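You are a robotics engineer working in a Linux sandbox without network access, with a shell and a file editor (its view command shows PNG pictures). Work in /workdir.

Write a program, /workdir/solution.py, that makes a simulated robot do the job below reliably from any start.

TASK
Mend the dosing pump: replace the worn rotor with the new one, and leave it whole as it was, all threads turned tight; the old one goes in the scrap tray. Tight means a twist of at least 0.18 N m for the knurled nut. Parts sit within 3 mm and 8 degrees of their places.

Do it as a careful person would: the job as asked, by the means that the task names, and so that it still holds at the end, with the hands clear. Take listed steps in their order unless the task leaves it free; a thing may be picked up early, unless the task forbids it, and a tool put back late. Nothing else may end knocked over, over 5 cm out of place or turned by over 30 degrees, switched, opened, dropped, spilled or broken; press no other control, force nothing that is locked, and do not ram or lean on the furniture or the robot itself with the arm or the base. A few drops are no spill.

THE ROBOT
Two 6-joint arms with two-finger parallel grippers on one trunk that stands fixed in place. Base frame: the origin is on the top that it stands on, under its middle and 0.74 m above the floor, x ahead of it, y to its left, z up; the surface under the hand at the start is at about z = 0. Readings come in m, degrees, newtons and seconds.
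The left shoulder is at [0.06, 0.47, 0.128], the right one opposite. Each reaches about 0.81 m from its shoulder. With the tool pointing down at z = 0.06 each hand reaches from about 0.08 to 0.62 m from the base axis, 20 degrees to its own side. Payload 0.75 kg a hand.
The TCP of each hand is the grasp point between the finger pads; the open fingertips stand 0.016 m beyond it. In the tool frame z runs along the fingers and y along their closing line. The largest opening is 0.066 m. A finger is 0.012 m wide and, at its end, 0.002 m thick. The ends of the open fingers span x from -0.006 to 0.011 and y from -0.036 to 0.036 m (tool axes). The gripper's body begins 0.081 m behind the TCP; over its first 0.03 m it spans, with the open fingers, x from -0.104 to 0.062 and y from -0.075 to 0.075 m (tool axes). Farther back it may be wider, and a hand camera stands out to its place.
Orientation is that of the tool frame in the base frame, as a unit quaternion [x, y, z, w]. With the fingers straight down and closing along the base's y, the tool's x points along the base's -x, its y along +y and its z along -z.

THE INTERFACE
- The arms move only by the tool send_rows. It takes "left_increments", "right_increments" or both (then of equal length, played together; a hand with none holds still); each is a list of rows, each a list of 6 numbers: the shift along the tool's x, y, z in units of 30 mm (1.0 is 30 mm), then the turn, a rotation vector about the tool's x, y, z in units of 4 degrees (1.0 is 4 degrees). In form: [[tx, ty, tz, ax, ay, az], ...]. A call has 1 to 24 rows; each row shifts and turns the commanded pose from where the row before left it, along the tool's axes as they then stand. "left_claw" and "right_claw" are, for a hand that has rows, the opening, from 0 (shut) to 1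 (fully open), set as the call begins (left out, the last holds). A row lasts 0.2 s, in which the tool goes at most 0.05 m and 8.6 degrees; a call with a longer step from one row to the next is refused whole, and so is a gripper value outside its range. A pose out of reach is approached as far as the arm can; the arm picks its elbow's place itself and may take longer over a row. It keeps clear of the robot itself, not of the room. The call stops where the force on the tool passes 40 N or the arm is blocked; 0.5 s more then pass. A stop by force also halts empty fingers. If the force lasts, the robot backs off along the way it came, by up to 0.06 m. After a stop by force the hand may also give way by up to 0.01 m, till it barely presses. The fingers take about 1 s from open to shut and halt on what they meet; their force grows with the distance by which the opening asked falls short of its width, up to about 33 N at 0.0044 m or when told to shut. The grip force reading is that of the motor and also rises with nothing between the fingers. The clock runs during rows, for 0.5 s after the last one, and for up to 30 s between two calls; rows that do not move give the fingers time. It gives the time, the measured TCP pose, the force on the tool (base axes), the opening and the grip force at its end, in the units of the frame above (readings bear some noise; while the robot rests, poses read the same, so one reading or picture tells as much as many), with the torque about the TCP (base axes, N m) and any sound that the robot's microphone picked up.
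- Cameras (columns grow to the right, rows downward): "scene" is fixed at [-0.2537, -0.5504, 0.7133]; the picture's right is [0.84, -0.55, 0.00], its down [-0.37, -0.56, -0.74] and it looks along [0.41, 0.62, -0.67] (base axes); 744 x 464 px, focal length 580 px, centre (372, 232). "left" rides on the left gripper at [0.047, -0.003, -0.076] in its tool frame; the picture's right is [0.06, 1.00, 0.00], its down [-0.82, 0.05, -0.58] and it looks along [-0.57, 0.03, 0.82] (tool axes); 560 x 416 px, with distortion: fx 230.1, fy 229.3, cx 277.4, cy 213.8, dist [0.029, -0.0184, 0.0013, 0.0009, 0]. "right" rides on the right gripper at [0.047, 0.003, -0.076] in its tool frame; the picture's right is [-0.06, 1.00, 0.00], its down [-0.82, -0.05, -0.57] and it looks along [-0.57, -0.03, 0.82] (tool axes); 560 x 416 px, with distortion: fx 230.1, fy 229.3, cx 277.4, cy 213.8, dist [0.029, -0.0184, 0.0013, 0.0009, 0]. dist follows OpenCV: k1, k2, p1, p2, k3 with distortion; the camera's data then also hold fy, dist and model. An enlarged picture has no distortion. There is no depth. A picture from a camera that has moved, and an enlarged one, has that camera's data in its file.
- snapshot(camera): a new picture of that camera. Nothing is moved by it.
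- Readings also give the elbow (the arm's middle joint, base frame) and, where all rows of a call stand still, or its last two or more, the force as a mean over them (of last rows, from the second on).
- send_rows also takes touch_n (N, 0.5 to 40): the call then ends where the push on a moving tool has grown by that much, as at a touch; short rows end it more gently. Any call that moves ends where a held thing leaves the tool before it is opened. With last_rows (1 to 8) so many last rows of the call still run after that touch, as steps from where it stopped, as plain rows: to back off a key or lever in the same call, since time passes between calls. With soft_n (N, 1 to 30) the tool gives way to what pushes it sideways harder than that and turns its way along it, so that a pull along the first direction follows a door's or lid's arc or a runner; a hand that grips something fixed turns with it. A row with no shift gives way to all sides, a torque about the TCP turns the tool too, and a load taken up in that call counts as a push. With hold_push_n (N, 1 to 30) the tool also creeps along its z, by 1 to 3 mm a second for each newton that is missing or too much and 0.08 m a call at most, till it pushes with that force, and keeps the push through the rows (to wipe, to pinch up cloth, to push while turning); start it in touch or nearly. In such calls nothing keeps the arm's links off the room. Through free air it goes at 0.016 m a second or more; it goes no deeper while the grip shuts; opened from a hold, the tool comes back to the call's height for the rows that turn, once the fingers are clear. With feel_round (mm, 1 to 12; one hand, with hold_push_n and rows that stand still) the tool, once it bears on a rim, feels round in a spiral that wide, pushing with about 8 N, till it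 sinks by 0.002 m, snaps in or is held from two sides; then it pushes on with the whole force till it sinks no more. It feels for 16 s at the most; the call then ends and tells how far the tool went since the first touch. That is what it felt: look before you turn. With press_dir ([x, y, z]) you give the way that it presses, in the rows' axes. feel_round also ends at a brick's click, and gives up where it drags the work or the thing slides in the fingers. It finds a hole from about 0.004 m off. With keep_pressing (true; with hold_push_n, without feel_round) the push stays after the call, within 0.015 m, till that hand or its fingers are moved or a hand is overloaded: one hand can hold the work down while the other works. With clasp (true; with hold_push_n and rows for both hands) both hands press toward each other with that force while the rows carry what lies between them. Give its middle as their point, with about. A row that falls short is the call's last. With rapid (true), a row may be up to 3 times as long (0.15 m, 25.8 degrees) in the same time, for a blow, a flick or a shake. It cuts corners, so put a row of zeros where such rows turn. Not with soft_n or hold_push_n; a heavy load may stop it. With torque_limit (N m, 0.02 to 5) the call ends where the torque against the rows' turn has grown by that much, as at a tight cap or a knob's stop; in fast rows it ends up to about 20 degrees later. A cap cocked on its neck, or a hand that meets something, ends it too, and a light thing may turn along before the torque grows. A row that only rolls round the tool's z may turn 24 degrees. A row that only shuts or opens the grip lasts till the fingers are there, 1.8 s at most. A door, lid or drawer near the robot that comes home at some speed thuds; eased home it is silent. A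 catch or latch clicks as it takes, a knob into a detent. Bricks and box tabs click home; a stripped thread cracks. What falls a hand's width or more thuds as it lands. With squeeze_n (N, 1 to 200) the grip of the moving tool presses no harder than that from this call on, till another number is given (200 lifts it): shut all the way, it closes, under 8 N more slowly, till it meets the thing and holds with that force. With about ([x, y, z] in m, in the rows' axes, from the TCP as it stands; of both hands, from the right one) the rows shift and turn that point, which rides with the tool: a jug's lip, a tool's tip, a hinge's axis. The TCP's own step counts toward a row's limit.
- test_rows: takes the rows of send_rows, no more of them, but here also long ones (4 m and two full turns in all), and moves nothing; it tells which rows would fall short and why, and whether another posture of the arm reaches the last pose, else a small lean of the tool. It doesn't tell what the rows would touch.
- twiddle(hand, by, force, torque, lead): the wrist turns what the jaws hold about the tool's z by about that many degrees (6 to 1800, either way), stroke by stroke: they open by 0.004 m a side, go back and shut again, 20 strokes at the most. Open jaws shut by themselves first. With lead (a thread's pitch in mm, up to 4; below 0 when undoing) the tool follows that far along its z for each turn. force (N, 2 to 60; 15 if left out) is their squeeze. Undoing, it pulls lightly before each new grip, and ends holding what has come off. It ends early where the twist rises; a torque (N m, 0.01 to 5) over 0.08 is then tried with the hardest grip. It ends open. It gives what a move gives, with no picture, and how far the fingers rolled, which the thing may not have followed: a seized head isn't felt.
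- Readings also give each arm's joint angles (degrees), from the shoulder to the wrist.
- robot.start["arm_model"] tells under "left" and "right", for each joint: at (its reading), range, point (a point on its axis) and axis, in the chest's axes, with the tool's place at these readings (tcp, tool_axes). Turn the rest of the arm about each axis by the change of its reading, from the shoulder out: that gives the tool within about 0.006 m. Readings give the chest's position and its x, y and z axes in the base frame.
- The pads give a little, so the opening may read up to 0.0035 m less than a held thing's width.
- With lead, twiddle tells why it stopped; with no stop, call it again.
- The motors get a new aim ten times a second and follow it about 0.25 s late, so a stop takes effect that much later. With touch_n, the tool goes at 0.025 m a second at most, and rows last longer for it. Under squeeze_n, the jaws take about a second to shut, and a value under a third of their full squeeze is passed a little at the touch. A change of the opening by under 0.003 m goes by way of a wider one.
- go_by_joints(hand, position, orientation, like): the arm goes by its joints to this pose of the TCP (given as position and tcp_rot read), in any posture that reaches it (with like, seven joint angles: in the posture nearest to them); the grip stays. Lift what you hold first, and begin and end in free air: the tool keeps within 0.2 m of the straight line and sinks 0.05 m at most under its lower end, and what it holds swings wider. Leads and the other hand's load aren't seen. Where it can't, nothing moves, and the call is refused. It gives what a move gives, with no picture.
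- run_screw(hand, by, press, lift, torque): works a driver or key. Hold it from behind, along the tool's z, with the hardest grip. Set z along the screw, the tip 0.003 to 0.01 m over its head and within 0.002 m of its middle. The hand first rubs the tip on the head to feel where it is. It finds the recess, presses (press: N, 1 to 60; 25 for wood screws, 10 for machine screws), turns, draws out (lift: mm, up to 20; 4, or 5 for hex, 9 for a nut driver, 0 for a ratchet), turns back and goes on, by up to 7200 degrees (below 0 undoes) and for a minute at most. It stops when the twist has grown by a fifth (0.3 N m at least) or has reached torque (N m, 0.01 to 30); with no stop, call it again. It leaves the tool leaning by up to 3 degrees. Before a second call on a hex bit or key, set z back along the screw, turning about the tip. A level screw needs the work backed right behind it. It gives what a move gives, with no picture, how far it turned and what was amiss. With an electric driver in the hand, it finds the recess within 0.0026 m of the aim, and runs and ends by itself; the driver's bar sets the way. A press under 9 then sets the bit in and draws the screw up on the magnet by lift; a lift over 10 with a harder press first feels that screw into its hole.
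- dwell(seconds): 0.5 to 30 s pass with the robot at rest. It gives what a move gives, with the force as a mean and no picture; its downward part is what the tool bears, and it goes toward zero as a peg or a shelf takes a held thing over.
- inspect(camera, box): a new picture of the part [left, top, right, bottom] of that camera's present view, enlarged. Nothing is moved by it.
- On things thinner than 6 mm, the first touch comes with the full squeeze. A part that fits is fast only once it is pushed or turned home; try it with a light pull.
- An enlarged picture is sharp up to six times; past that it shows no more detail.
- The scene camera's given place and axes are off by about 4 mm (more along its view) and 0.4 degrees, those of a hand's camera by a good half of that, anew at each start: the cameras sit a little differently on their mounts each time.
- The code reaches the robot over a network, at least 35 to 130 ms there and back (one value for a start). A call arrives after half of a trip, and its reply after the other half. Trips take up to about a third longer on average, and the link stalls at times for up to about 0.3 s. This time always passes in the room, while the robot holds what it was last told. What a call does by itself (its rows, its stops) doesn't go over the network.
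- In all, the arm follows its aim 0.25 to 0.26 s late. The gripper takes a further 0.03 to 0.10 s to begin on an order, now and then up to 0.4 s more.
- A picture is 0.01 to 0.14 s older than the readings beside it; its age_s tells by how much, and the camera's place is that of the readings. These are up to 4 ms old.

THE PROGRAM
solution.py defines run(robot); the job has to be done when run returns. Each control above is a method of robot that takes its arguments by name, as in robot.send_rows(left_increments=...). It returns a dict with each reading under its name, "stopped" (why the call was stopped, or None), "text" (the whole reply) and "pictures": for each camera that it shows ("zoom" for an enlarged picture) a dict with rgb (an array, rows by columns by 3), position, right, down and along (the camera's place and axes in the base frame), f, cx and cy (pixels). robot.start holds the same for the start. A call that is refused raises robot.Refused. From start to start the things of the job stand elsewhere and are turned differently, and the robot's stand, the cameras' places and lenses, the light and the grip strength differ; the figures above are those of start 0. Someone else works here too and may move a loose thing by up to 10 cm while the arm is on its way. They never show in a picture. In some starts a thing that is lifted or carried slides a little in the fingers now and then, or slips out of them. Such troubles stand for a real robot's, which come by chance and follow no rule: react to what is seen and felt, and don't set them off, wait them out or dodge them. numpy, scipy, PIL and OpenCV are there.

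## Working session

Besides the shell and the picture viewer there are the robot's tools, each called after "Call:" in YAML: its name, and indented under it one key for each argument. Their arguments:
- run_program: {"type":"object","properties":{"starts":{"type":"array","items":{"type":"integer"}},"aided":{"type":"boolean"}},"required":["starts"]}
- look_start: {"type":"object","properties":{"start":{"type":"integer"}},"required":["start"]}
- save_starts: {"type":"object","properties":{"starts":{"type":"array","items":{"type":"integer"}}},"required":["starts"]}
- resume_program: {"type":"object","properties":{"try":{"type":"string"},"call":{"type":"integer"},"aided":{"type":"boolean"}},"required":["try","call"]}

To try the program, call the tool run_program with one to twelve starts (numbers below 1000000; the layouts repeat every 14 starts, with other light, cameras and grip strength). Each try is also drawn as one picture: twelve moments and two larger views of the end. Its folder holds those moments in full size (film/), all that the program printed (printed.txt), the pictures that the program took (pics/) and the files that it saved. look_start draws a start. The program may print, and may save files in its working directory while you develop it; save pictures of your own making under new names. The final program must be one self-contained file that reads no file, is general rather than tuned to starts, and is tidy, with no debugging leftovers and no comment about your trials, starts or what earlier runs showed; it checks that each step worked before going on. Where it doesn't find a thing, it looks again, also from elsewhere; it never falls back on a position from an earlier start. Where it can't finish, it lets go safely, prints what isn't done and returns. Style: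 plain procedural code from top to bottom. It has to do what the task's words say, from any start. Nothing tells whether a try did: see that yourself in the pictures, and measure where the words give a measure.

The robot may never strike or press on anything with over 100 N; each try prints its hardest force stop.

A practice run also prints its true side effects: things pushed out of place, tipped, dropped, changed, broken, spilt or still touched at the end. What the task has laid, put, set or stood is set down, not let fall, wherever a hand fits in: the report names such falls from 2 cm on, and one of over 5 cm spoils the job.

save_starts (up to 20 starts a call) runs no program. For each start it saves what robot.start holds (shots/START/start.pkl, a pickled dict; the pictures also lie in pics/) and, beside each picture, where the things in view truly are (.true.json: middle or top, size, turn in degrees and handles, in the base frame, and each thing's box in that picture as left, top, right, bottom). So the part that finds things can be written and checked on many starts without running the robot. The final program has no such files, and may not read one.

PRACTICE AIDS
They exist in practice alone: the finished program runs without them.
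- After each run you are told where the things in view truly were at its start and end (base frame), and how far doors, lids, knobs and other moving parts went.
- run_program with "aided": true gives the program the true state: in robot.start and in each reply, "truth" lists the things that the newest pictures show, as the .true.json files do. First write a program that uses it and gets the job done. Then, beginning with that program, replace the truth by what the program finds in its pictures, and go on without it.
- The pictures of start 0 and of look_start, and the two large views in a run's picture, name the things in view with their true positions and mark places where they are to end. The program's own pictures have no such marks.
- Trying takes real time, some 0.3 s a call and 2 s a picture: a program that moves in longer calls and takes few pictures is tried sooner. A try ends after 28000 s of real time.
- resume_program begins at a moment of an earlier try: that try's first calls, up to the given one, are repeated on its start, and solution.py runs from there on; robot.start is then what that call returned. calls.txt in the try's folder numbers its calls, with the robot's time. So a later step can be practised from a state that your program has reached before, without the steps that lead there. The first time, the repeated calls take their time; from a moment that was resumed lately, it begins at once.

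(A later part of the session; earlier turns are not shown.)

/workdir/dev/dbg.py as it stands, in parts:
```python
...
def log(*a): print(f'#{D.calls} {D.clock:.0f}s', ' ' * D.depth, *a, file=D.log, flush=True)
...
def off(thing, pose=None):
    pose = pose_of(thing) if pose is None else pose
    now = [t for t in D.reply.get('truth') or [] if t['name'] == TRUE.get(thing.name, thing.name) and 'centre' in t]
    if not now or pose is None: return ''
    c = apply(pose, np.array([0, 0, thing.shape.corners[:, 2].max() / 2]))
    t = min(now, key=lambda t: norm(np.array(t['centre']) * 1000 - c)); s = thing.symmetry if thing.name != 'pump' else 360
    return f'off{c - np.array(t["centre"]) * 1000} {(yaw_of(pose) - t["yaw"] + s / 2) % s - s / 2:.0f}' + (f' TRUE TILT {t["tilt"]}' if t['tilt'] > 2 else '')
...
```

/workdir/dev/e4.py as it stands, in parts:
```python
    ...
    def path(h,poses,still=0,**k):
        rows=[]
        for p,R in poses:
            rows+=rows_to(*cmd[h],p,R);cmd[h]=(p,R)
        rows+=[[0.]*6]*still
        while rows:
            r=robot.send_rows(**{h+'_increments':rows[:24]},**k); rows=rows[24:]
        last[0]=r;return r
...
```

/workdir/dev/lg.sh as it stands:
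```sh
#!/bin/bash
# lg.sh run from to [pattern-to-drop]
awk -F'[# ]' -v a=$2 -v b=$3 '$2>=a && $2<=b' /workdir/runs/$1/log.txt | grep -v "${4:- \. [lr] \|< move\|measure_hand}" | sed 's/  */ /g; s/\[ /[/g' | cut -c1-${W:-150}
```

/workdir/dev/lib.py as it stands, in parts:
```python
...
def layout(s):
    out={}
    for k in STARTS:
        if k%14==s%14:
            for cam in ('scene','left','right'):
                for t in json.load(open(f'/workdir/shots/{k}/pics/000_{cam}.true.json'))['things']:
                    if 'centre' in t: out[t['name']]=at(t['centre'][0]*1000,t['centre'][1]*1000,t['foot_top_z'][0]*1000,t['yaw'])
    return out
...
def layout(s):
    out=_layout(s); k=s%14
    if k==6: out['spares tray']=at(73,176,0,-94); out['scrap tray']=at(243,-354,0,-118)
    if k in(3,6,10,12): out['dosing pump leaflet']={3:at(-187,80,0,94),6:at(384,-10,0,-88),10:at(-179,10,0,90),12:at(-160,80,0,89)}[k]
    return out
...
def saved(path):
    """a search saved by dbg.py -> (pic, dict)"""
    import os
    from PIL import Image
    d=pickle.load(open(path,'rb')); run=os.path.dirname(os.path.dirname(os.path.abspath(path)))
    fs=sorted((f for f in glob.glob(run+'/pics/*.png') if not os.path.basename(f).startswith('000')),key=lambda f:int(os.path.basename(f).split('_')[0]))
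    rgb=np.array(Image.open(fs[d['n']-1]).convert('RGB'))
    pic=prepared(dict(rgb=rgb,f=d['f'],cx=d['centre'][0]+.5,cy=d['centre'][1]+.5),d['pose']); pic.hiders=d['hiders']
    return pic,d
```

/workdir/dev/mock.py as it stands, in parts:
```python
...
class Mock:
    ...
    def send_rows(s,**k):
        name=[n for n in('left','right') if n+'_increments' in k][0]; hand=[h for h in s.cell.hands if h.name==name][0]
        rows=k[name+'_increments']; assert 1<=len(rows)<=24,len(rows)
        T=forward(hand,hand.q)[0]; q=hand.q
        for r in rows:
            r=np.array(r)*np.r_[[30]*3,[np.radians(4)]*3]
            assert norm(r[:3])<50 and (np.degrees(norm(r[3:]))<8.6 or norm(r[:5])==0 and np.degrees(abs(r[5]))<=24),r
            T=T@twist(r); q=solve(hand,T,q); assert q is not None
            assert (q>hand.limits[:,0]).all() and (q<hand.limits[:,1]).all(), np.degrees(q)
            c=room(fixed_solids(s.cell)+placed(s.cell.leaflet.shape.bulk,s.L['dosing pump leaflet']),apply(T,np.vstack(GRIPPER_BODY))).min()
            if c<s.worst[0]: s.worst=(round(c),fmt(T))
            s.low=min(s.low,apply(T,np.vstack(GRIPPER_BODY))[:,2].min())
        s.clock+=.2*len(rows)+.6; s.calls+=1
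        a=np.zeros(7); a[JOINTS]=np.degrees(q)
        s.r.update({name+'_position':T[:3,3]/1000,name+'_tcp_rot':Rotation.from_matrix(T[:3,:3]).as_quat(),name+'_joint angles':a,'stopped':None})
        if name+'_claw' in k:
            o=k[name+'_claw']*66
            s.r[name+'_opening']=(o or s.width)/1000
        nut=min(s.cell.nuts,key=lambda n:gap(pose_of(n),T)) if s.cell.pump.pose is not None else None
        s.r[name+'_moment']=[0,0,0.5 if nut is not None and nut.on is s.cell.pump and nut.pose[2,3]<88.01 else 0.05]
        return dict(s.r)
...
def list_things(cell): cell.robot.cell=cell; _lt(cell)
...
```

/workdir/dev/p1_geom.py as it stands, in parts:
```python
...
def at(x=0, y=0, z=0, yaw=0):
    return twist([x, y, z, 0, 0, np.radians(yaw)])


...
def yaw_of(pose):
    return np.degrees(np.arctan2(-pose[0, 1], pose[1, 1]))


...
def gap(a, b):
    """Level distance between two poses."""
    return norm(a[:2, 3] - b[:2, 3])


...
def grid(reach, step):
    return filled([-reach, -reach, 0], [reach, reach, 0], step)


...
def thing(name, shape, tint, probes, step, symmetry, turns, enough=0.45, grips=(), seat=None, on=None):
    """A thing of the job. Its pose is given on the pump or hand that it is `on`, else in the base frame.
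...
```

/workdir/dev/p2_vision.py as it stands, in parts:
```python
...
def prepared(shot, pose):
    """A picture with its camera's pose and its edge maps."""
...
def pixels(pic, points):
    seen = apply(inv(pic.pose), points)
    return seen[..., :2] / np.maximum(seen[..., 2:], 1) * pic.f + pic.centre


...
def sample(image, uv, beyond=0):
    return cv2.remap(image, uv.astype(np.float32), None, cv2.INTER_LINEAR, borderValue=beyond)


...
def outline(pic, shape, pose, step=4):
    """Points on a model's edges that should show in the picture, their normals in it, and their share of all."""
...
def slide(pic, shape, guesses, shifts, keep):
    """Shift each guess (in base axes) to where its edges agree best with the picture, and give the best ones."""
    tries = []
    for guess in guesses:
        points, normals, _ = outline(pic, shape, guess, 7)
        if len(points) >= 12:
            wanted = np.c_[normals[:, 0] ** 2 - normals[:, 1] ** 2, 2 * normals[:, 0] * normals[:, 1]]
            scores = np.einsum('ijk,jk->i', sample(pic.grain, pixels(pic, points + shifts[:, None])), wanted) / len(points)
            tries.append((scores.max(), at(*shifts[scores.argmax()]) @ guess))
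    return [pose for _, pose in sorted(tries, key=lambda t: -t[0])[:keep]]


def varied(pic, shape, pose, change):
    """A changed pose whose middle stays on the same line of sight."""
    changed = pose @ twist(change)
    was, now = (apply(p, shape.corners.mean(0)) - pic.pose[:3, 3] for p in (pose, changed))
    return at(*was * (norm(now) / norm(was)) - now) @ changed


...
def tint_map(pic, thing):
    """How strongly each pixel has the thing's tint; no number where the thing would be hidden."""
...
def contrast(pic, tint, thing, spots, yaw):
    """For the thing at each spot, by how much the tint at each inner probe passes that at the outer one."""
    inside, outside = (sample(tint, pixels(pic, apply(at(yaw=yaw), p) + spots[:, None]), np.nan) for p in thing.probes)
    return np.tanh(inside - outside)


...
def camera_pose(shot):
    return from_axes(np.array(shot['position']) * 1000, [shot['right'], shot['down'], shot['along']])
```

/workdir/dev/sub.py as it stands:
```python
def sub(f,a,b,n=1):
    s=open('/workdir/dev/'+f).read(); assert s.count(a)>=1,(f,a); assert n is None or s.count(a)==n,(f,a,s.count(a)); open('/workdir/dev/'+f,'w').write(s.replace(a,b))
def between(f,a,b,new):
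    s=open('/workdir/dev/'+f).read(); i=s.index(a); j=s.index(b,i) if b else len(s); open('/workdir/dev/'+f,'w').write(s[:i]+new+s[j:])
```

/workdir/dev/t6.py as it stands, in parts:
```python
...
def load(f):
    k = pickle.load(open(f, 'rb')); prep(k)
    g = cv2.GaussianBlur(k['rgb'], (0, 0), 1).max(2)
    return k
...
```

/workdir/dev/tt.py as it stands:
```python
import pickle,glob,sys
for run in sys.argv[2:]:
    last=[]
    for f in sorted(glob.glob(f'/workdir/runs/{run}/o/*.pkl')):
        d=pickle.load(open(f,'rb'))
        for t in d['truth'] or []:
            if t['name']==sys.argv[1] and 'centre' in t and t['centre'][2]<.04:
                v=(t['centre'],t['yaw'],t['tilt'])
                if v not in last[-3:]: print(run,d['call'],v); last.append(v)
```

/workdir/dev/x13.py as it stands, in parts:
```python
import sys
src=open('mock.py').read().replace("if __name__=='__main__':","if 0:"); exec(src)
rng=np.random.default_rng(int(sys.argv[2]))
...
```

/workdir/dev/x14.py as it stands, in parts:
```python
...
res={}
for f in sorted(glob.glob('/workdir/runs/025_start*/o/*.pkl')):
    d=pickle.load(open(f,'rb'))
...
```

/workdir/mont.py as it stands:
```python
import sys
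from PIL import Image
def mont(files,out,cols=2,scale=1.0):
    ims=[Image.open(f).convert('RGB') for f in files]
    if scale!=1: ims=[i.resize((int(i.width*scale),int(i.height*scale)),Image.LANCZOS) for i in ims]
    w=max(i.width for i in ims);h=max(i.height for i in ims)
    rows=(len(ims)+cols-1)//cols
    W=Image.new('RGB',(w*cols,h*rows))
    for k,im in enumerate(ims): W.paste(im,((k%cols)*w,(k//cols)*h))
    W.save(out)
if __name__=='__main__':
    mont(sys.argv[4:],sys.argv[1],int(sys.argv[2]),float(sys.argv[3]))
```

View /workdir/m.png

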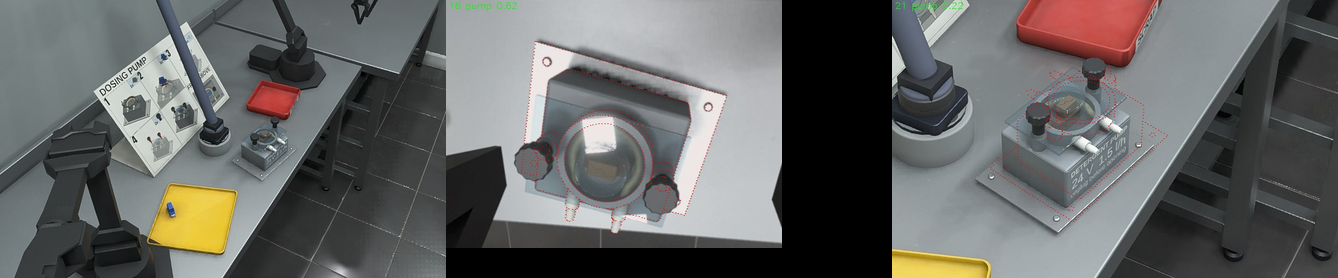

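```bash
cd /workdir; W=170 dev/lg.sh 026_start12 86 92 "measure_hand\|has_tint" | head -20;  W=170 dev/lg.sh 026_start12 136 144 "has_tint" | grep -v TRUTH| head -24; echo; for r in runs/026_*; do echo $r $(awk '/> find /{n=$5 $6} /> travel/&&!d{c[n]++} /STEP 1/{d=1} END{for(k in c)printf "%s:%d ",k,c[k]}' $r/log.txt); done
```

```text
#86 235s . l 5 {'squeeze_n': 200, 'left_claw': 0.61} pos [246. 702.2 303.9] q [-50. -9.9 0. 86.5 -2. 103.8 -0.1] F [-2.3 -2.9 -1. ] Mz 0.00 o 40.1 
#86 235s > travel left [116.7 80.8 156.0 y138.3 t0.0]
#86 235s > travel right [279.8 -470.0 300.0 y-0.0 t0.0]
#87 240s . r 19 pos [285.6 -465.9 294.6] q [-3. -23.5 0. 100.6 4.7 103.5 -3.7] F [-7.2 -0.1 -6.4] Mz -0.01 o 66.1 
#87 240s < move [279.9 -472.3 292.1 y-0.2 t2.2] for [279.8 -470.0 300.0 y-0.0 t0.0]
#88 241s . r 1 pos [285.1 -463.4 303.6] q [-1.6 -24.6 0. 99.7 3.8 103.3 -2.7] F [0.9 -1.6 -5. ] Mz 0.04 o 66.1 
#88 241s < move [279.6 -469.9 301.1 y0.0 t0.8] for [279.8 -470.0 300.0 y-0.0 t0.0]
#89 248s . l 24 pos [190.7 411.7 231.8] q [28. -40.6 0. 123.6 -2.9 98.5 -52.8] F [2. -0.8 5.9] Mz 0.05 o 40.1 
#90 253s . l 24 pos [128.1 111.4 156.4] q [80.4 3.8 0. 99.3 -2.1 78.8 -130.5] F [-1.2 10.7 -3.7] Mz 0.00 o 40.1 
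#91 254s . l 2 pos [122. 85. 153.1] q [82. 8.3 0. 94. -2.2 79.3 -139.7] F [-2.2 11.6 -3.7] Mz 0.02 o 40.1 
#91 254s < move [116.1 81.4 149.6 y138.3 t1.0] for [116.7 80.8 156.0 y138.3 t0.0]
#92 255s . l 1 pos [122.5 83.6 157.6] q [81.8 8.1 0. 93.4 -1.9 79.6 -140.1] F [-0.6 -1.3 -7.9] Mz -0.03 o 40.1 
#92 255s < move [116.7 79.9 154.2 y138.2 t0.5] for [116.7 80.8 156.0 y138.3 t0.0]
#136 381s see pump 0.56/0.62 [117.3 35.5 -0.5 y90.2 t0.3] moved [0.8 -0.3 -0.5] [-0.3 -0. -0. ] off[-3. -3.5 -0.5] -1
#136 381s < measure_hand True err [-0.6 0.5 0.1 1.4 -0.9 -0.6] [-6.4 -0.6 1.6] pump [116.8 35.1 0.0 y90.3 t0.0] off[-3.2 -3.9 0. ] -1
#136 381s < settle miss [-0.4 -0.5 0.1 0.3 0. 0. ]
#137 381s see nut 0.74/1.00 [116.1 81.4 94.3 y79.5 t0.3] moved [0.3 0.5 0.3] [-0.3 0. -11.8] off[-3. -3.6 0. ] 14
#137 381s > bring nut ([156.6 -108.9 0.0 y90.3 t0.0] [6.6 191.1 0.0 y90.3 t0.0] [6.6 221.1 0.0 y90.3 t0.0] [126.6 -98.9 0.0 y90.3 t0.0])
#137 381s > take nut None
#137 381s > calibrate right
#138 389s . r 5 {'squeeze_n': 200, 'right_claw': 0.61} pos [286.1 -463.5 306.7] q [-1.5 -24.6 0. 99.1 3.6 103.3 -2.7] F [-3.6 1. -2.5] Mz -0.04 o 40.1 
#138 389s > travel right [116.6 81.1 177.0 y90.3 t0.0]
#138 389s > travel left [252.6 699.8 300.0 y50.0 t0.0]
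#139 392s . l 3 pos [123.1 86.3 151.7] q [81.2 7.5 0. 95.2 -1. 77.9 0.5] F [0.2 -1. -7.2] Mz 0.00 o 36.1 
#139 392s < move [116.4 82.9 149.3 y-80.5 t0.5] for [116.2 80.7 150.0 y-80.3 t0.3]
#140 398s . l 24 pos [228.8 576.6 260.5] q [-32.3 -28.1 0. 110.6 0.1 100.1 -8.8] F [-5.9 -4.1 -6.9] Mz 0.05 o 36.1 
#141 400s . l 6 pos [256.7 702.8 293.8] q [-49. -8.1 0. 86.6 -1.3 103.2 1.2] F [-6.2 -7.5 -8.6] Mz 0.02 o 36.1 
#141 400s < move [254.2 704.4 292.1 y50.2 t1.3] for [252.6 699.8 300.0 y50.0 t0.0]
#142 401s . l 1 pos [256.7 700.2 299.3] q [-48.6 -8.6 0. 86.1 -1.4 103.8 2. ] F [1.5 2.4 -5. ] Mz -0.04 o 36.1 
#142 401s < move [254.2 701.8 297.6 y50.6 t0.9] for [252.6 699.8 300.0 y50.0 t0.0]
#142 401s TROUBLE a pose is out of the reach of the right hand @ set_aside bring take travel
#143 401s > get_clear
#143 401s > bring nut ([156.6 -108.9 0.0 y90.3 t0.0] [6.6 191.1 0.0 y90.3 t0.0] [6.6 221.1 0.0 y90.3 t0.0] [126.6 -98.9 0.0 y90.3 t0.0])
#143 401s > take nut None
#143 401s > calibrate right
#144 404s . r 5 {'squeeze_n': 200, 'right_claw': 0.61} pos [286.7 -464.7 306.7] q [-1.5 -24.4 0. 99. 3.4 103.4 -2.7] F [-4.3 -0.2 -7.4] Mz 0.06 o 40.1 
#144 404s > travel right [116.6 81.1 177.0 y90.3 t0.0]

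runs/026_start11
runs/026_start12 newrotor:5 pump:2 leaflet:3
runs/026_start14
runs/026_start15 newrotor:2
runs/026_start17 pump:2
runs/026_start2 pump:4
runs/026_start20
runs/026_start23
runs/026_start24 pump:2
runs/026_start4
runs/026_start5
runs/026_start8
```

```bash
cd /workdir; W=150 dev/lg.sh 026_start11 325 366 " \. [lr] \|< move\|measure_hand\|settle\|> bring\|> take\|> mount" | sed 's/moved \[[^]]*\] \[[^]]*\]//' | grep -v TRUTH | head -70; python3 dev/tt.py 'knurled nut' 026_start11 | tail
```

```text
#325 725s see cover 0.54/0.85 [153.6 18.7 81.9 y120.1 t0.4]  off[-0.3 -0.3 -2.4] 0
#325 725s STEP 7 fasten nut real 1752
#325 725s > calibrate right
#326 732s > travel right [244.5 -92.6 83.8 y90.2 t0.0]
#326 732s > travel left [279.9 470.0 300.0 y-0.0 t0.0]
#332 746s see nut 0.14/1.00 [252.0 -78.1 0.5 y95.3 t0.0]  off[-3. -21.1 5.2] 1 TRUE TILT 73
#332 746s TROUBLE the nut is not where it was @ fasten mount bring take see_resting
#333 746s > get_clear
#335 752s > find_again nut
#335 752s > find nut [244.5 -92.6] 140
#335 752s > calibrate right
#335 752s > travel right [244.5 -64.6 200.0 y-0.0 t0.0]
#338 756s see nut 0.22/1.00 [244.7 -52.6 2.1 y26.2 t0.0]  off[-9.3 4.4 6.8] -7 TRUE TILT 73
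#338 756s see nut 0.54/1.00 [245.8 -61.4 15.0 y-142.8 t88.5]  off[-16.2 9.2 4.4] 4 TRUE TILT 73
#338 756s see nut 0.29/1.00 [248.5 -53.2 33.6 y-145.4 t0.0]  off[-5.5 3.9 6.8] 2 TRUE TILT 73
#338 756s < has_tint True
#338 756s < find True [245.8 -61.4 15.0 y-144.5 t88.5]
#338 756s > calibrate left
#339 789s > travel left [234.6 -42.3 82.6 y-59.4 t1.5]
#339 789s > travel right [279.9 -470.0 300.0 y-0.0 t0.0]
#346 803s see nut 0.27/1.00 [256.9 -65.0 14.7 y7.3 t86.0]  off[-3.5 6.4 2.6] 4 TRUE TILT 73
#346 803s TROUBLE the nut is not where it was @ fasten mount bring take see_resting
#347 803s > get_clear
#349 810s > find_again nut
#349 810s > find nut [245.8 -61.4] 140
#349 810s > calibrate right
#349 810s > travel right [245.8 -33.4 200.0 y-0.0 t0.0]
#349 810s > travel left [279.9 470.0 300.0 y-0.0 t0.0]
#355 823s see nut 0.23/1.00 [243.7 -49.7 2.2 y-5.0 t0.0]  off[-10.3 7.3 6.9] -8 TRUE TILT 73
#355 823s see nut 0.37/0.99 [245.5 -60.9 15.3 y34.0 t87.9]  off[-16.4 9.7 3.7] 1 TRUE TILT 73
#355 823s see nut 0.24/1.00 [248.2 -52.4 33.8 y39.2 t0.1]  off[-5.8 4.6 7. ] 6 TRUE TILT 73
#355 823s > calibrate right
#355 823s > travel right [245.8 -89.4 200.0 y-0.0 t0.0]
#359 830s see nut 0.25/1.00 [244.4 -55.3 2.1 y9.2 t0.0]  off[-9.6 1.7 6.9] 6 TRUE TILT 73
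#359 830s see nut 0.43/1.00 [244.7 -62.8 14.9 y-155.3 t83.5]  off[-17.1 7.7 5.7] -8 TRUE TILT 73
#359 830s see nut 0.29/1.00 [248.7 -53.3 33.4 y61.9 t0.1]  off[-5.4 3.7 6.6] -1 TRUE TILT 73
#359 830s < has_tint True
#359 830s < find True [244.7 -62.8 14.9 y-160.0 t83.5]
#359 830s > calibrate right
#360 862s > travel right [234.0 -44.8 84.4 y-60.0 t6.6]
#363 866s see nut 0.35/1.00 [258.4 -69.7 14.1 y-173.7 t75.9]  off[-2.9 0.7 6.9] 3 TRUE TILT 73
#363 866s TROUBLE the nut is not where it was @ fasten mount bring take see_resting
#364 866s > get_clear
#366 872s > find_again nut
#366 872s > find nut [244.7 -62.8] 140
#366 872s > calibrate right
#366 872s > travel right [244.7 -34.8 200.0 y-0.0 t0.0]
026_start11 99 ([0.247, -0.093, 0.016], 129.0, 0)
026_start11 191 ([0.25, 0.12, 0.016], -71.0, 0)
026_start11 332 ([0.255, -0.057, 0.011], 154.0, 73)
026_start11 338 ([0.254, -0.057, 0.011], 153.0, 73)
```

```bash
cd /workdir/dev
cat > x15.py <<'E'
exec(open('lib.py').read())
import re,os,sys
from PIL import Image
cell=Record(); list_things(cell)
def wide(run,name):
    """the first wide scene picture taken for a thing"""
    L=open(run+'/log.txt').read().split('\n'); i=[k for k,l in enumerate(L) if '> find '+name in l][0]; call=int(L[i].split()[0][1:])
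    pk=[f for f in sorted(glob.glob(run+'/o/*.pkl')) if int(os.path.basename(f)[:4])>call]
    prev=[f for f in sorted(glob.glob(run+'/o/*.pkl')) if int(os.path.basename(f)[:4])<=call][-1]; dp=pickle.load(open(prev,'rb'))
    d=pickle.load(open(pk[0],'rb')); n=dp['n']+(call-dp['call'] if call-dp['call']<2 else 0)+1
    if d['call']==call+2: n=d['n']-1
    fs=sorted((f for f in glob.glob(run+'/pics/*.png') if not os.path.basename(f).startswith('000')),key=lambda f:int(os.path.basename(f).split('_')[0]))
    j=json.load(open(fs[n-1][:-4]+'.json'))
    sp=[pickle.load(open(f,'rb')) for f in pk[:12]]; sp=[x for x in sp if x['pose'][2,3]>600]
    pic=prepared(dict(rgb=np.array(Image.open(fs[n-1]).convert('RGB')),f=j['f'],cx=j['cx'],cy=j['cy']),sp[0]['pose']); pic.hiders=sp[0]['hiders']
    return pic
if __name__=='__main__':
  for run in sorted(glob.glob('/workdir/runs/02[56]_start*')):
    s=int(run.split('start')[1]); T=layout(s)['dosing pump']; th=cell.pump
    try: pic=wide(run,'pump')
    except Exception as e: print(run[-11:],'ERR',repr(e)[:80]); continue
    tint=tint_map(pic,th); t=time.time()
    spots=np.array([110,0,0])+grid(450,450/88); ts=[];es=[]; yaws=np.arange(0,180,4)
    for yaw in yaws:
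        ts.append(np.nan_to_num(contrast(pic,tint,th,spots,yaw)).mean(1))
    ts=np.array(ts); cand=[]
    for k in np.argsort(-ts,axis=None)[:20000]:
        a,b=np.unravel_index(k,ts.shape); P=at(*spots[b],yaws[a])
        if all(gap(P,c[1])>20 or abs((yaws[a]-yaw_of(c[1])+90)%180-90)>20 for c in cand): cand.append((ts[a,b],P))
        if len(cand)>=40: break
    t1=time.time()-t; out=[]
    for sc,P in cand:
        best=0
        for y in (-4,0,4):
            points,normals,_=outline(pic,th.shape,P@at(yaw=y),4)
            if len(points)<12: continue
            wanted=np.c_[normals[:,0]**2-normals[:,1]**2,2*normals[:,0]*normals[:,1]]
            best=max(best,(np.einsum('ijk,jk->i',sample(pic.grain,pixels(pic,points+grid(10,2)[:,None])),wanted)/len(points)).max())
        out.append((sc,best,gap(P,T)<25 and abs((yaw_of(P)-yaw_of(T)+90)%180-90)<12))
    out=np.array(out); k=np.nonzero(out[:,2])[0]
    print(run[-11:],f'{t1:.0f}s {time.time()-t:.0f}s', 'none' if not len(k) else f'tint rank {k[0]} {out[k[0],0]:.2f}/{out[0,0]:.2f} edge {out[k,1].max():.2f} others {out[out[:,2]==0,1].max():.2f} sum {(out[k,0]+out[k,1]).max():.2f} others {(out[:,0]+out[:,1])[out[:,2]==0].max():.2f}',flush=True)
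E
OMP_NUM_THREADS=1 python3 x15.py
```

```text
/025_start1 9s 11s tint rank 0 0.62/0.62 edge 0.40 others 0.28 sum 1.02 others 0.74
025_start10 8s 10s tint rank 10 0.56/0.71 edge 0.34 others 0.22 sum 0.90 others 0.81
025_start11 7s 10s tint rank 0 0.74/0.74 edge 0.44 others 0.35 sum 1.18 others 0.89
025_start12 ERR IndexError('list index out of range')
025_start13 9s 11s tint rank 0 0.63/0.63 edge 0.36 others 0.28 sum 0.99 others 0.76
/025_start2 6s 8s tint rank 7 0.58/0.70 edge 0.32 others 0.19 sum 0.90 others 0.78
/025_start3 7s 9s tint rank 0 0.66/0.66 edge 0.51 others 0.14 sum 1.17 others 0.72
/025_start4 10s 12s tint rank 1 0.54/0.54 edge 0.36 others 0.22 sum 0.89 others 0.67
/025_start5 7s 8s tint rank 0 0.72/0.72 edge 0.41 others 0.28 sum 1.13 others 0.79
/025_start7 8s 10s tint rank 0 0.64/0.64 edge 0.43 others 0.20 sum 1.08 others 0.75
/025_start8 6s 8s tint rank 0 0.66/0.66 edge 0.36 others 0.21 sum 1.02 others 0.72
/025_start9 9s 11s tint rank 0 0.73/0.73 edge 0.34 others 0.20 sum 1.08 others 0.80
026_start11 9s 11s tint rank 0 0.74/0.74 edge 0.44 others 0.34 sum 1.18 others 0.89
026_start12 ERR IndexError('list index out of range')
026_start14 7s 8s tint rank 1 0.66/0.67 edge 0.41 others 0.20 sum 1.06 others 0.75
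026_start15 7s 9s tint rank 1 0.66/0.75 edge 0.36 others 0.32 sum 1.02 others 0.97
026_start17 7s 9s none
/026_start2 6s 8s tint rank 7 0.58/0.70 edge 0.32 others 0.19 sum 0.90 others 0.76
026_start20 6s 8s tint rank 1 0.63/0.63 edge 0.30 others 0.30 sum 0.93 others 0.79
026_start23 8s 9s tint rank 0 0.71/0.71 edge 0.36 others 0.23 sum 1.08 others 0.74
026_start24 6s 7s tint rank 8 0.59/0.72 edge 0.33 others 0.22 sum 0.92 others 0.80
/026_start4 6s 8s tint rank 2 0.54/0.54 edge 0.36 others 0.22 sum 0.89 others 0.67
/026_start5 7s 8s tint rank 0 0.72/0.72 edge 0.41 others 0.28 sum 1.13 others 0.78
/026_start8 7s 8s tint rank 0 0.66/0.66 edge 0.36 others 0.21 sum 1.02 others 0.72
```

```bash
cd /workdir/runs; W=150 ../dev/lg.sh 026_start17 3 14 | head; python3 ../mont.py /workdir/m.png 2 0.85 $(ls 026_start17/pics/*.png | grep -v "/000" | sed -n '4p') $(ls 026_start12/pics/*.png | grep -v "/000" | sed -n '2p'); W=150 ../dev/lg.sh 026_start12 3 8 | head -7
```

```text
#3 9s see foot 0.77/1.00 [5.6 -1.0 -0.0 y0.0 t0.0] moved [5.6 -1. -0. ] [-0. -0. 0.] 
#3 9s > find leaflet
#5 9s see leaflet 0.65/0.91 [-191.0 84.3 -3.6 y94.5 t0.4] moved [-6.2 -4.3 -3.6] [-0.1 -0.4 -1.8] 
#5 9s < has_tint True
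#5 9s < find True [-191.0 84.3 0.0 y94.5 t0.0]
#5 9s > find pump
#7 9s see pump 0.10/1.00 [379.0 290.3 0.1 y-85.0 t0.1] moved [-11.7 -7.8 0.1] [-0. -0.1 -176.7] off[216.9 269.3 0.1] -161
#8 9s see pump 0.08/1.00 [179.3 63.0 -0.4 y-174.9 t0.1] moved [-8. -1.8 -0.4] [0.1 -0. 172.6] off[17.3 42. -0.4] 109
#9 9s see pump 0.09/1.00 [337.3 -23.3 -0.1 y87.0 t0.2] moved [12.1 4.3 -0.1] [-0. -0.2 3.7] off[175.2 -44.4 -0.1] 11
#10 9s see pump 0.11/0.90 [52.2 -52.8 -0.1 y132.2 t0.3] moved [1.2 13.5 -0.1] [0.3 0. 7.2] off[-109.6 -73.6 -0.1] 56
#3 10s see foot 0.60/1.00 [5.6 14.0 -0.0 y-0.0 t0.0] moved [5.6 14. -0. ] [-0. -0. -0.] 
#3 10s > find leaflet
#5 10s see leaflet 0.26/0.97 [130.6 31.7 0.9 y178.2 t0.2] moved [-14.6 -1. 0.9] [0. -0.2 -4.8] 
#6 10s see leaflet 0.22/1.00 [97.0 136.2 -0.1 y179.7 t0.2] moved [-19.9 23.7 -0.1] [-0. -0.2 6.4] 
#7 10s see leaflet 0.15/0.70 [158.0 202.9 0.2 y-71.2 t0.0] moved [3.1 -19.2 0.2] [0. 0. 6.4] 
#8 10s see leaflet 0.16/0.82 [-80.2 -12.0 -0.4 y54.4 t0.2] moved [-26.5 -45.5 -0.4] [0.1 0.1 -13. ] 
#8 10s > travel left [110.0 90.0 300.0 y-0.0 t0.0]
```

View /workdir/m.png

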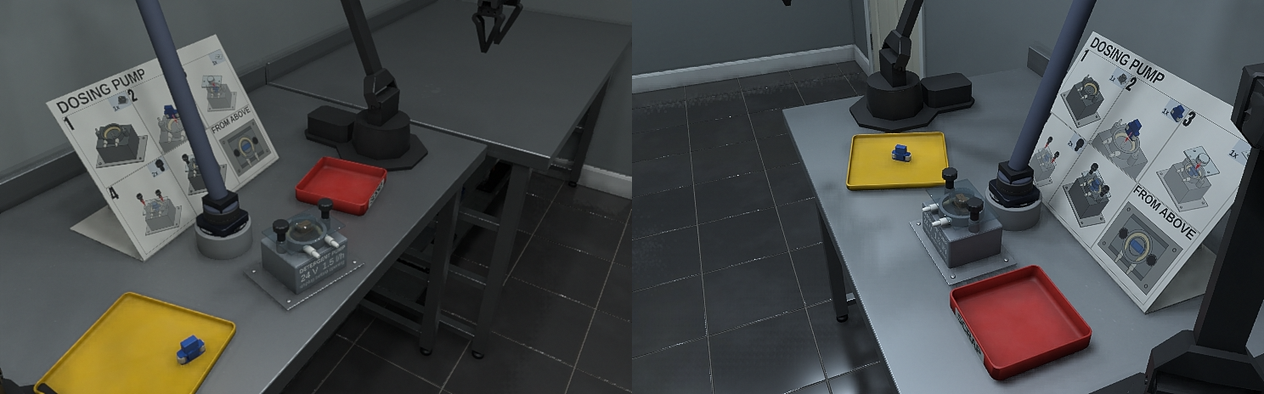

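```bash
cd /workdir/dev; python3 - <<'E'
exec(open('sub.py').read())
between('p2_vision.py','def slide(','def varied(','''def best_shift(pic, shape, guess, shifts):
    """How well a model's edges agree with the picture at the best of these shifts (in base axes), and that pose."""
    points, normals, _ = outline(pic, shape, guess, 7)
    if len(points) < 12:
        return -1, guess
    wanted = np.c_[normals[:, 0] ** 2 - normals[:, 1] ** 2, 2 * normals[:, 0] * normals[:, 1]]
    scores = np.einsum('ijk,jk->i', sample(pic.grain, pixels(pic, points + shifts[:, None])), wanted) / len(points)
    return scores.max(), at(*shifts[scores.argmax()]) @ guess


def slide(pic, shape, guesses, shifts, keep):
    tries = sorted((best_shift(pic, shape, guess, shifts) for guess in guesses), key=lambda t: -t[0])
    return [pose for _, pose in tries[:keep]]


''')
between('p2_vision.py','def likely_places(','def camera_pose(','''def peaks(scored, apart, count):
    """The best of these (score, pose) pairs, leaving out those within `apart` mm of a better one's place and turn."""
    kept = []
    for score, pose in sorted(scored, key=lambda t: -t[0]):
        if len(kept) < count and all(gap(pose, p) > apart or abs(pose[:2, 0] @ p[:2, 0]) < 0.94 for _, p in kept):
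            kept.append((score, pose))
    return kept


def likely_places(pic, tint, thing, middle, reach):
    """Up to four places round `middle` where the picture shows the thing's tint and edges in the thing's form."""
    spots, scored = middle + grid(reach, max(thing.step, reach / 88)), []
    turn = np.degrees(thing.step / norm(thing.probes[0][:, :2], axis=1).max())
    for yaw in np.arange(0, thing.symmetry, turn):
        score = np.nan_to_num(contrast(pic, tint, thing, spots, yaw)).mean(1)
        image = score.reshape(round(len(spots) ** 0.5), -1).astype(np.float32)
        tops = np.nonzero((image == cv2.dilate(image, np.ones((7, 7)))).ravel() & (score > 0.2))[0]
        scored += [(score[k], at(*spots[k], yaw)) for k in tops[np.argsort(-score[tops])[:40]]]
    ranked = []
    for score, pose in peaks(scored, 4 * thing.step, NCAND):
        agreement, pose = max((best_shift(pic, thing.shape, pose @ at(yaw=k * turn), grid(2.5 * thing.step, thing.step / 3))
                               for k in (0, -0.5, 0.5, -1, 1)), key=lambda t: t[0])
        ranked.append((score + WEDGE * max(agreement, 0), pose))
    ranked = peaks(ranked, 5 * thing.step, 4)
    RANKED[:] = ranked
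    return [pose for score, pose in ranked if score > 0.7 * ranked[0][0]]


''')
E
cat > x16.py <<'E'
import sys
src=open('x15.py').read().split("if __name__")[0]; exec(src)
NCAND=int(sys.argv[1]); WEDGE=float(sys.argv[2]); RANKED=[]
def wide2(run,k):
    fs=sorted((f for f in glob.glob(run+'/pics/*.png') if not os.path.basename(f).startswith('000')),key=lambda f:int(os.path.basename(f).split('_')[0]))
    return fs
for run,name in eval(sys.argv[3]):
    run='/workdir/runs/'+run; s=int(run.split('start')[1]); th={t.name:t for t in cell.things}[name]
    T=layout(s)[{'pump':'dosing pump','leaflet':'dosing pump leaflet'}.get(name,name)]
    try: pic=wide(run,name)
    except Exception as e: print(run[-11:],'ERR',repr(e)[:80]); continue
    tint=tint_map(pic,th); t=time.time(); mid=np.array([110,0,2. if th.grips else 0])
    tr=max(np.nan_to_num(contrast(pic,tint,th,T[:3,3]*[1,1,0]+grid(14,2),yaw_of(T)+y)).mean(1).max() for y in(-3,0,3))
    likely_places(pic,tint,th,mid,450)
    print(run[-11:],name,f'{time.time()-t:.0f}s true tint {tr:.2f}',[(round(float(a),2),round(gap(p,T)),round((yaw_of(p)-yaw_of(T)+90)%180-90)) for a,p in RANKED],flush=True)
E
export OMP_NUM_THREADS=1; python3 x16.py 100 2 "[('026_start17','pump'),('026_start24','pump'),('026_start2','pump'),('026_start15','pump'),('026_start20','pump'),('025_start10','pump')]" > o1.txt & python3 x16.py 100 2 "[('026_start12','leaflet'),('025_start12','leaflet'),('026_start17','leaflet'),('026_start20','leaflet'),('026_start15','new rotor'),('026_start12','new rotor'),('026_start2','new rotor'),('026_start20','scrap tray')]"; wait; cat o1.txt
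```

```text
026_start12 ERR IndexError('list index out of range')
025_start12 ERR IndexError('list index out of range')
026_start17 leaflet 8s true tint 0.84 [(2.31, 1, 1), (1.43, 200, -4), (1.01, 409, -83), (1.0, 175, 87)]
026_start20 leaflet 7s true tint 0.90 [(2.32, 3, 1), (1.39, 142, -1), (1.15, 98, -1), (1.13, 70, 49)]
026_start15 new rotor 2s true tint 0.35 [(0.34, 6, 84), (0.28, 11, 10), (0.24, 10, -43), (0.24, 10, 46)]
026_start12 ERR IndexError('list index out of range')
/026_start2 new rotor 2s true tint 0.96 [(2.04, 3, 5), (1.76, 1, -15), (1.53, 12, -51), (1.31, 10, 58)]
026_start20 scrap tray 2s true tint 0.98 [(2.69, 7, -3), (1.65, 33, 18), (1.22, 22, -62), (0.85, 68, -11)]
026_start17 pump 13s true tint 0.45 [(1.31, 3, 3), (0.93, 7, 24), (0.93, 182, -83), (0.91, 60, -73)]
026_start24 pump 14s true tint 0.55 [(1.26, 13, -2), (1.03, 52, 79), (0.96, 303, 11), (0.94, 279, 9)]
/026_start2 pump 14s true tint 0.54 [(1.3, 9, 3), (0.97, 41, -90), (0.94, 138, 78), (0.91, 16, -20)]
026_start15 pump 11s true tint 0.70 [(1.39, 2, 0), (1.29, 325, 77), (1.03, 230, -2), (1.01, 223, -48)]
026_start20 pump 11s true tint 0.59 [(1.32, 14, -3), (1.14, 194, 79), (0.89, 96, 72), (0.88, 397, 68)]
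025_start10 pump 14s true tint 0.47 [(1.21, 12, 2), (1.07, 310, 15), (1.06, 295, 13), (1.04, 174, 19)]
```

```bash
cd /workdir/dev; sed -i "s/x\['pose'\]\[2,3\]>600/x['pose'][2,3]>450/" x15.py; export OMP_NUM_THREADS=1; python3 x16.py 100 2 "[('026_start12','leaflet'),('025_start12','leaflet'),('026_start12','pump'),('026_start12','new rotor')]"
```

```text
026_start12 leaflet 10s true tint 0.47 [(1.38, 20, 7), (1.27, 104, -2), (1.16, 298, -89), (1.04, 320, 89)]
025_start12 leaflet 10s true tint 0.47 [(1.38, 20, 7), (1.12, 278, 74), (1.04, 317, 87), (1.04, 313, 65)]
026_start12 pump 16s true tint 0.68 [(1.47, 7, 1), (1.15, 214, -88), (1.04, 241, 59), (0.97, 352, 42)]
026_start12 new rotor 3s true tint 0.80 [(1.68, 17, -31), (1.65, 7, -4), (1.46, 7, -84), (1.29, 22, 70)]
```

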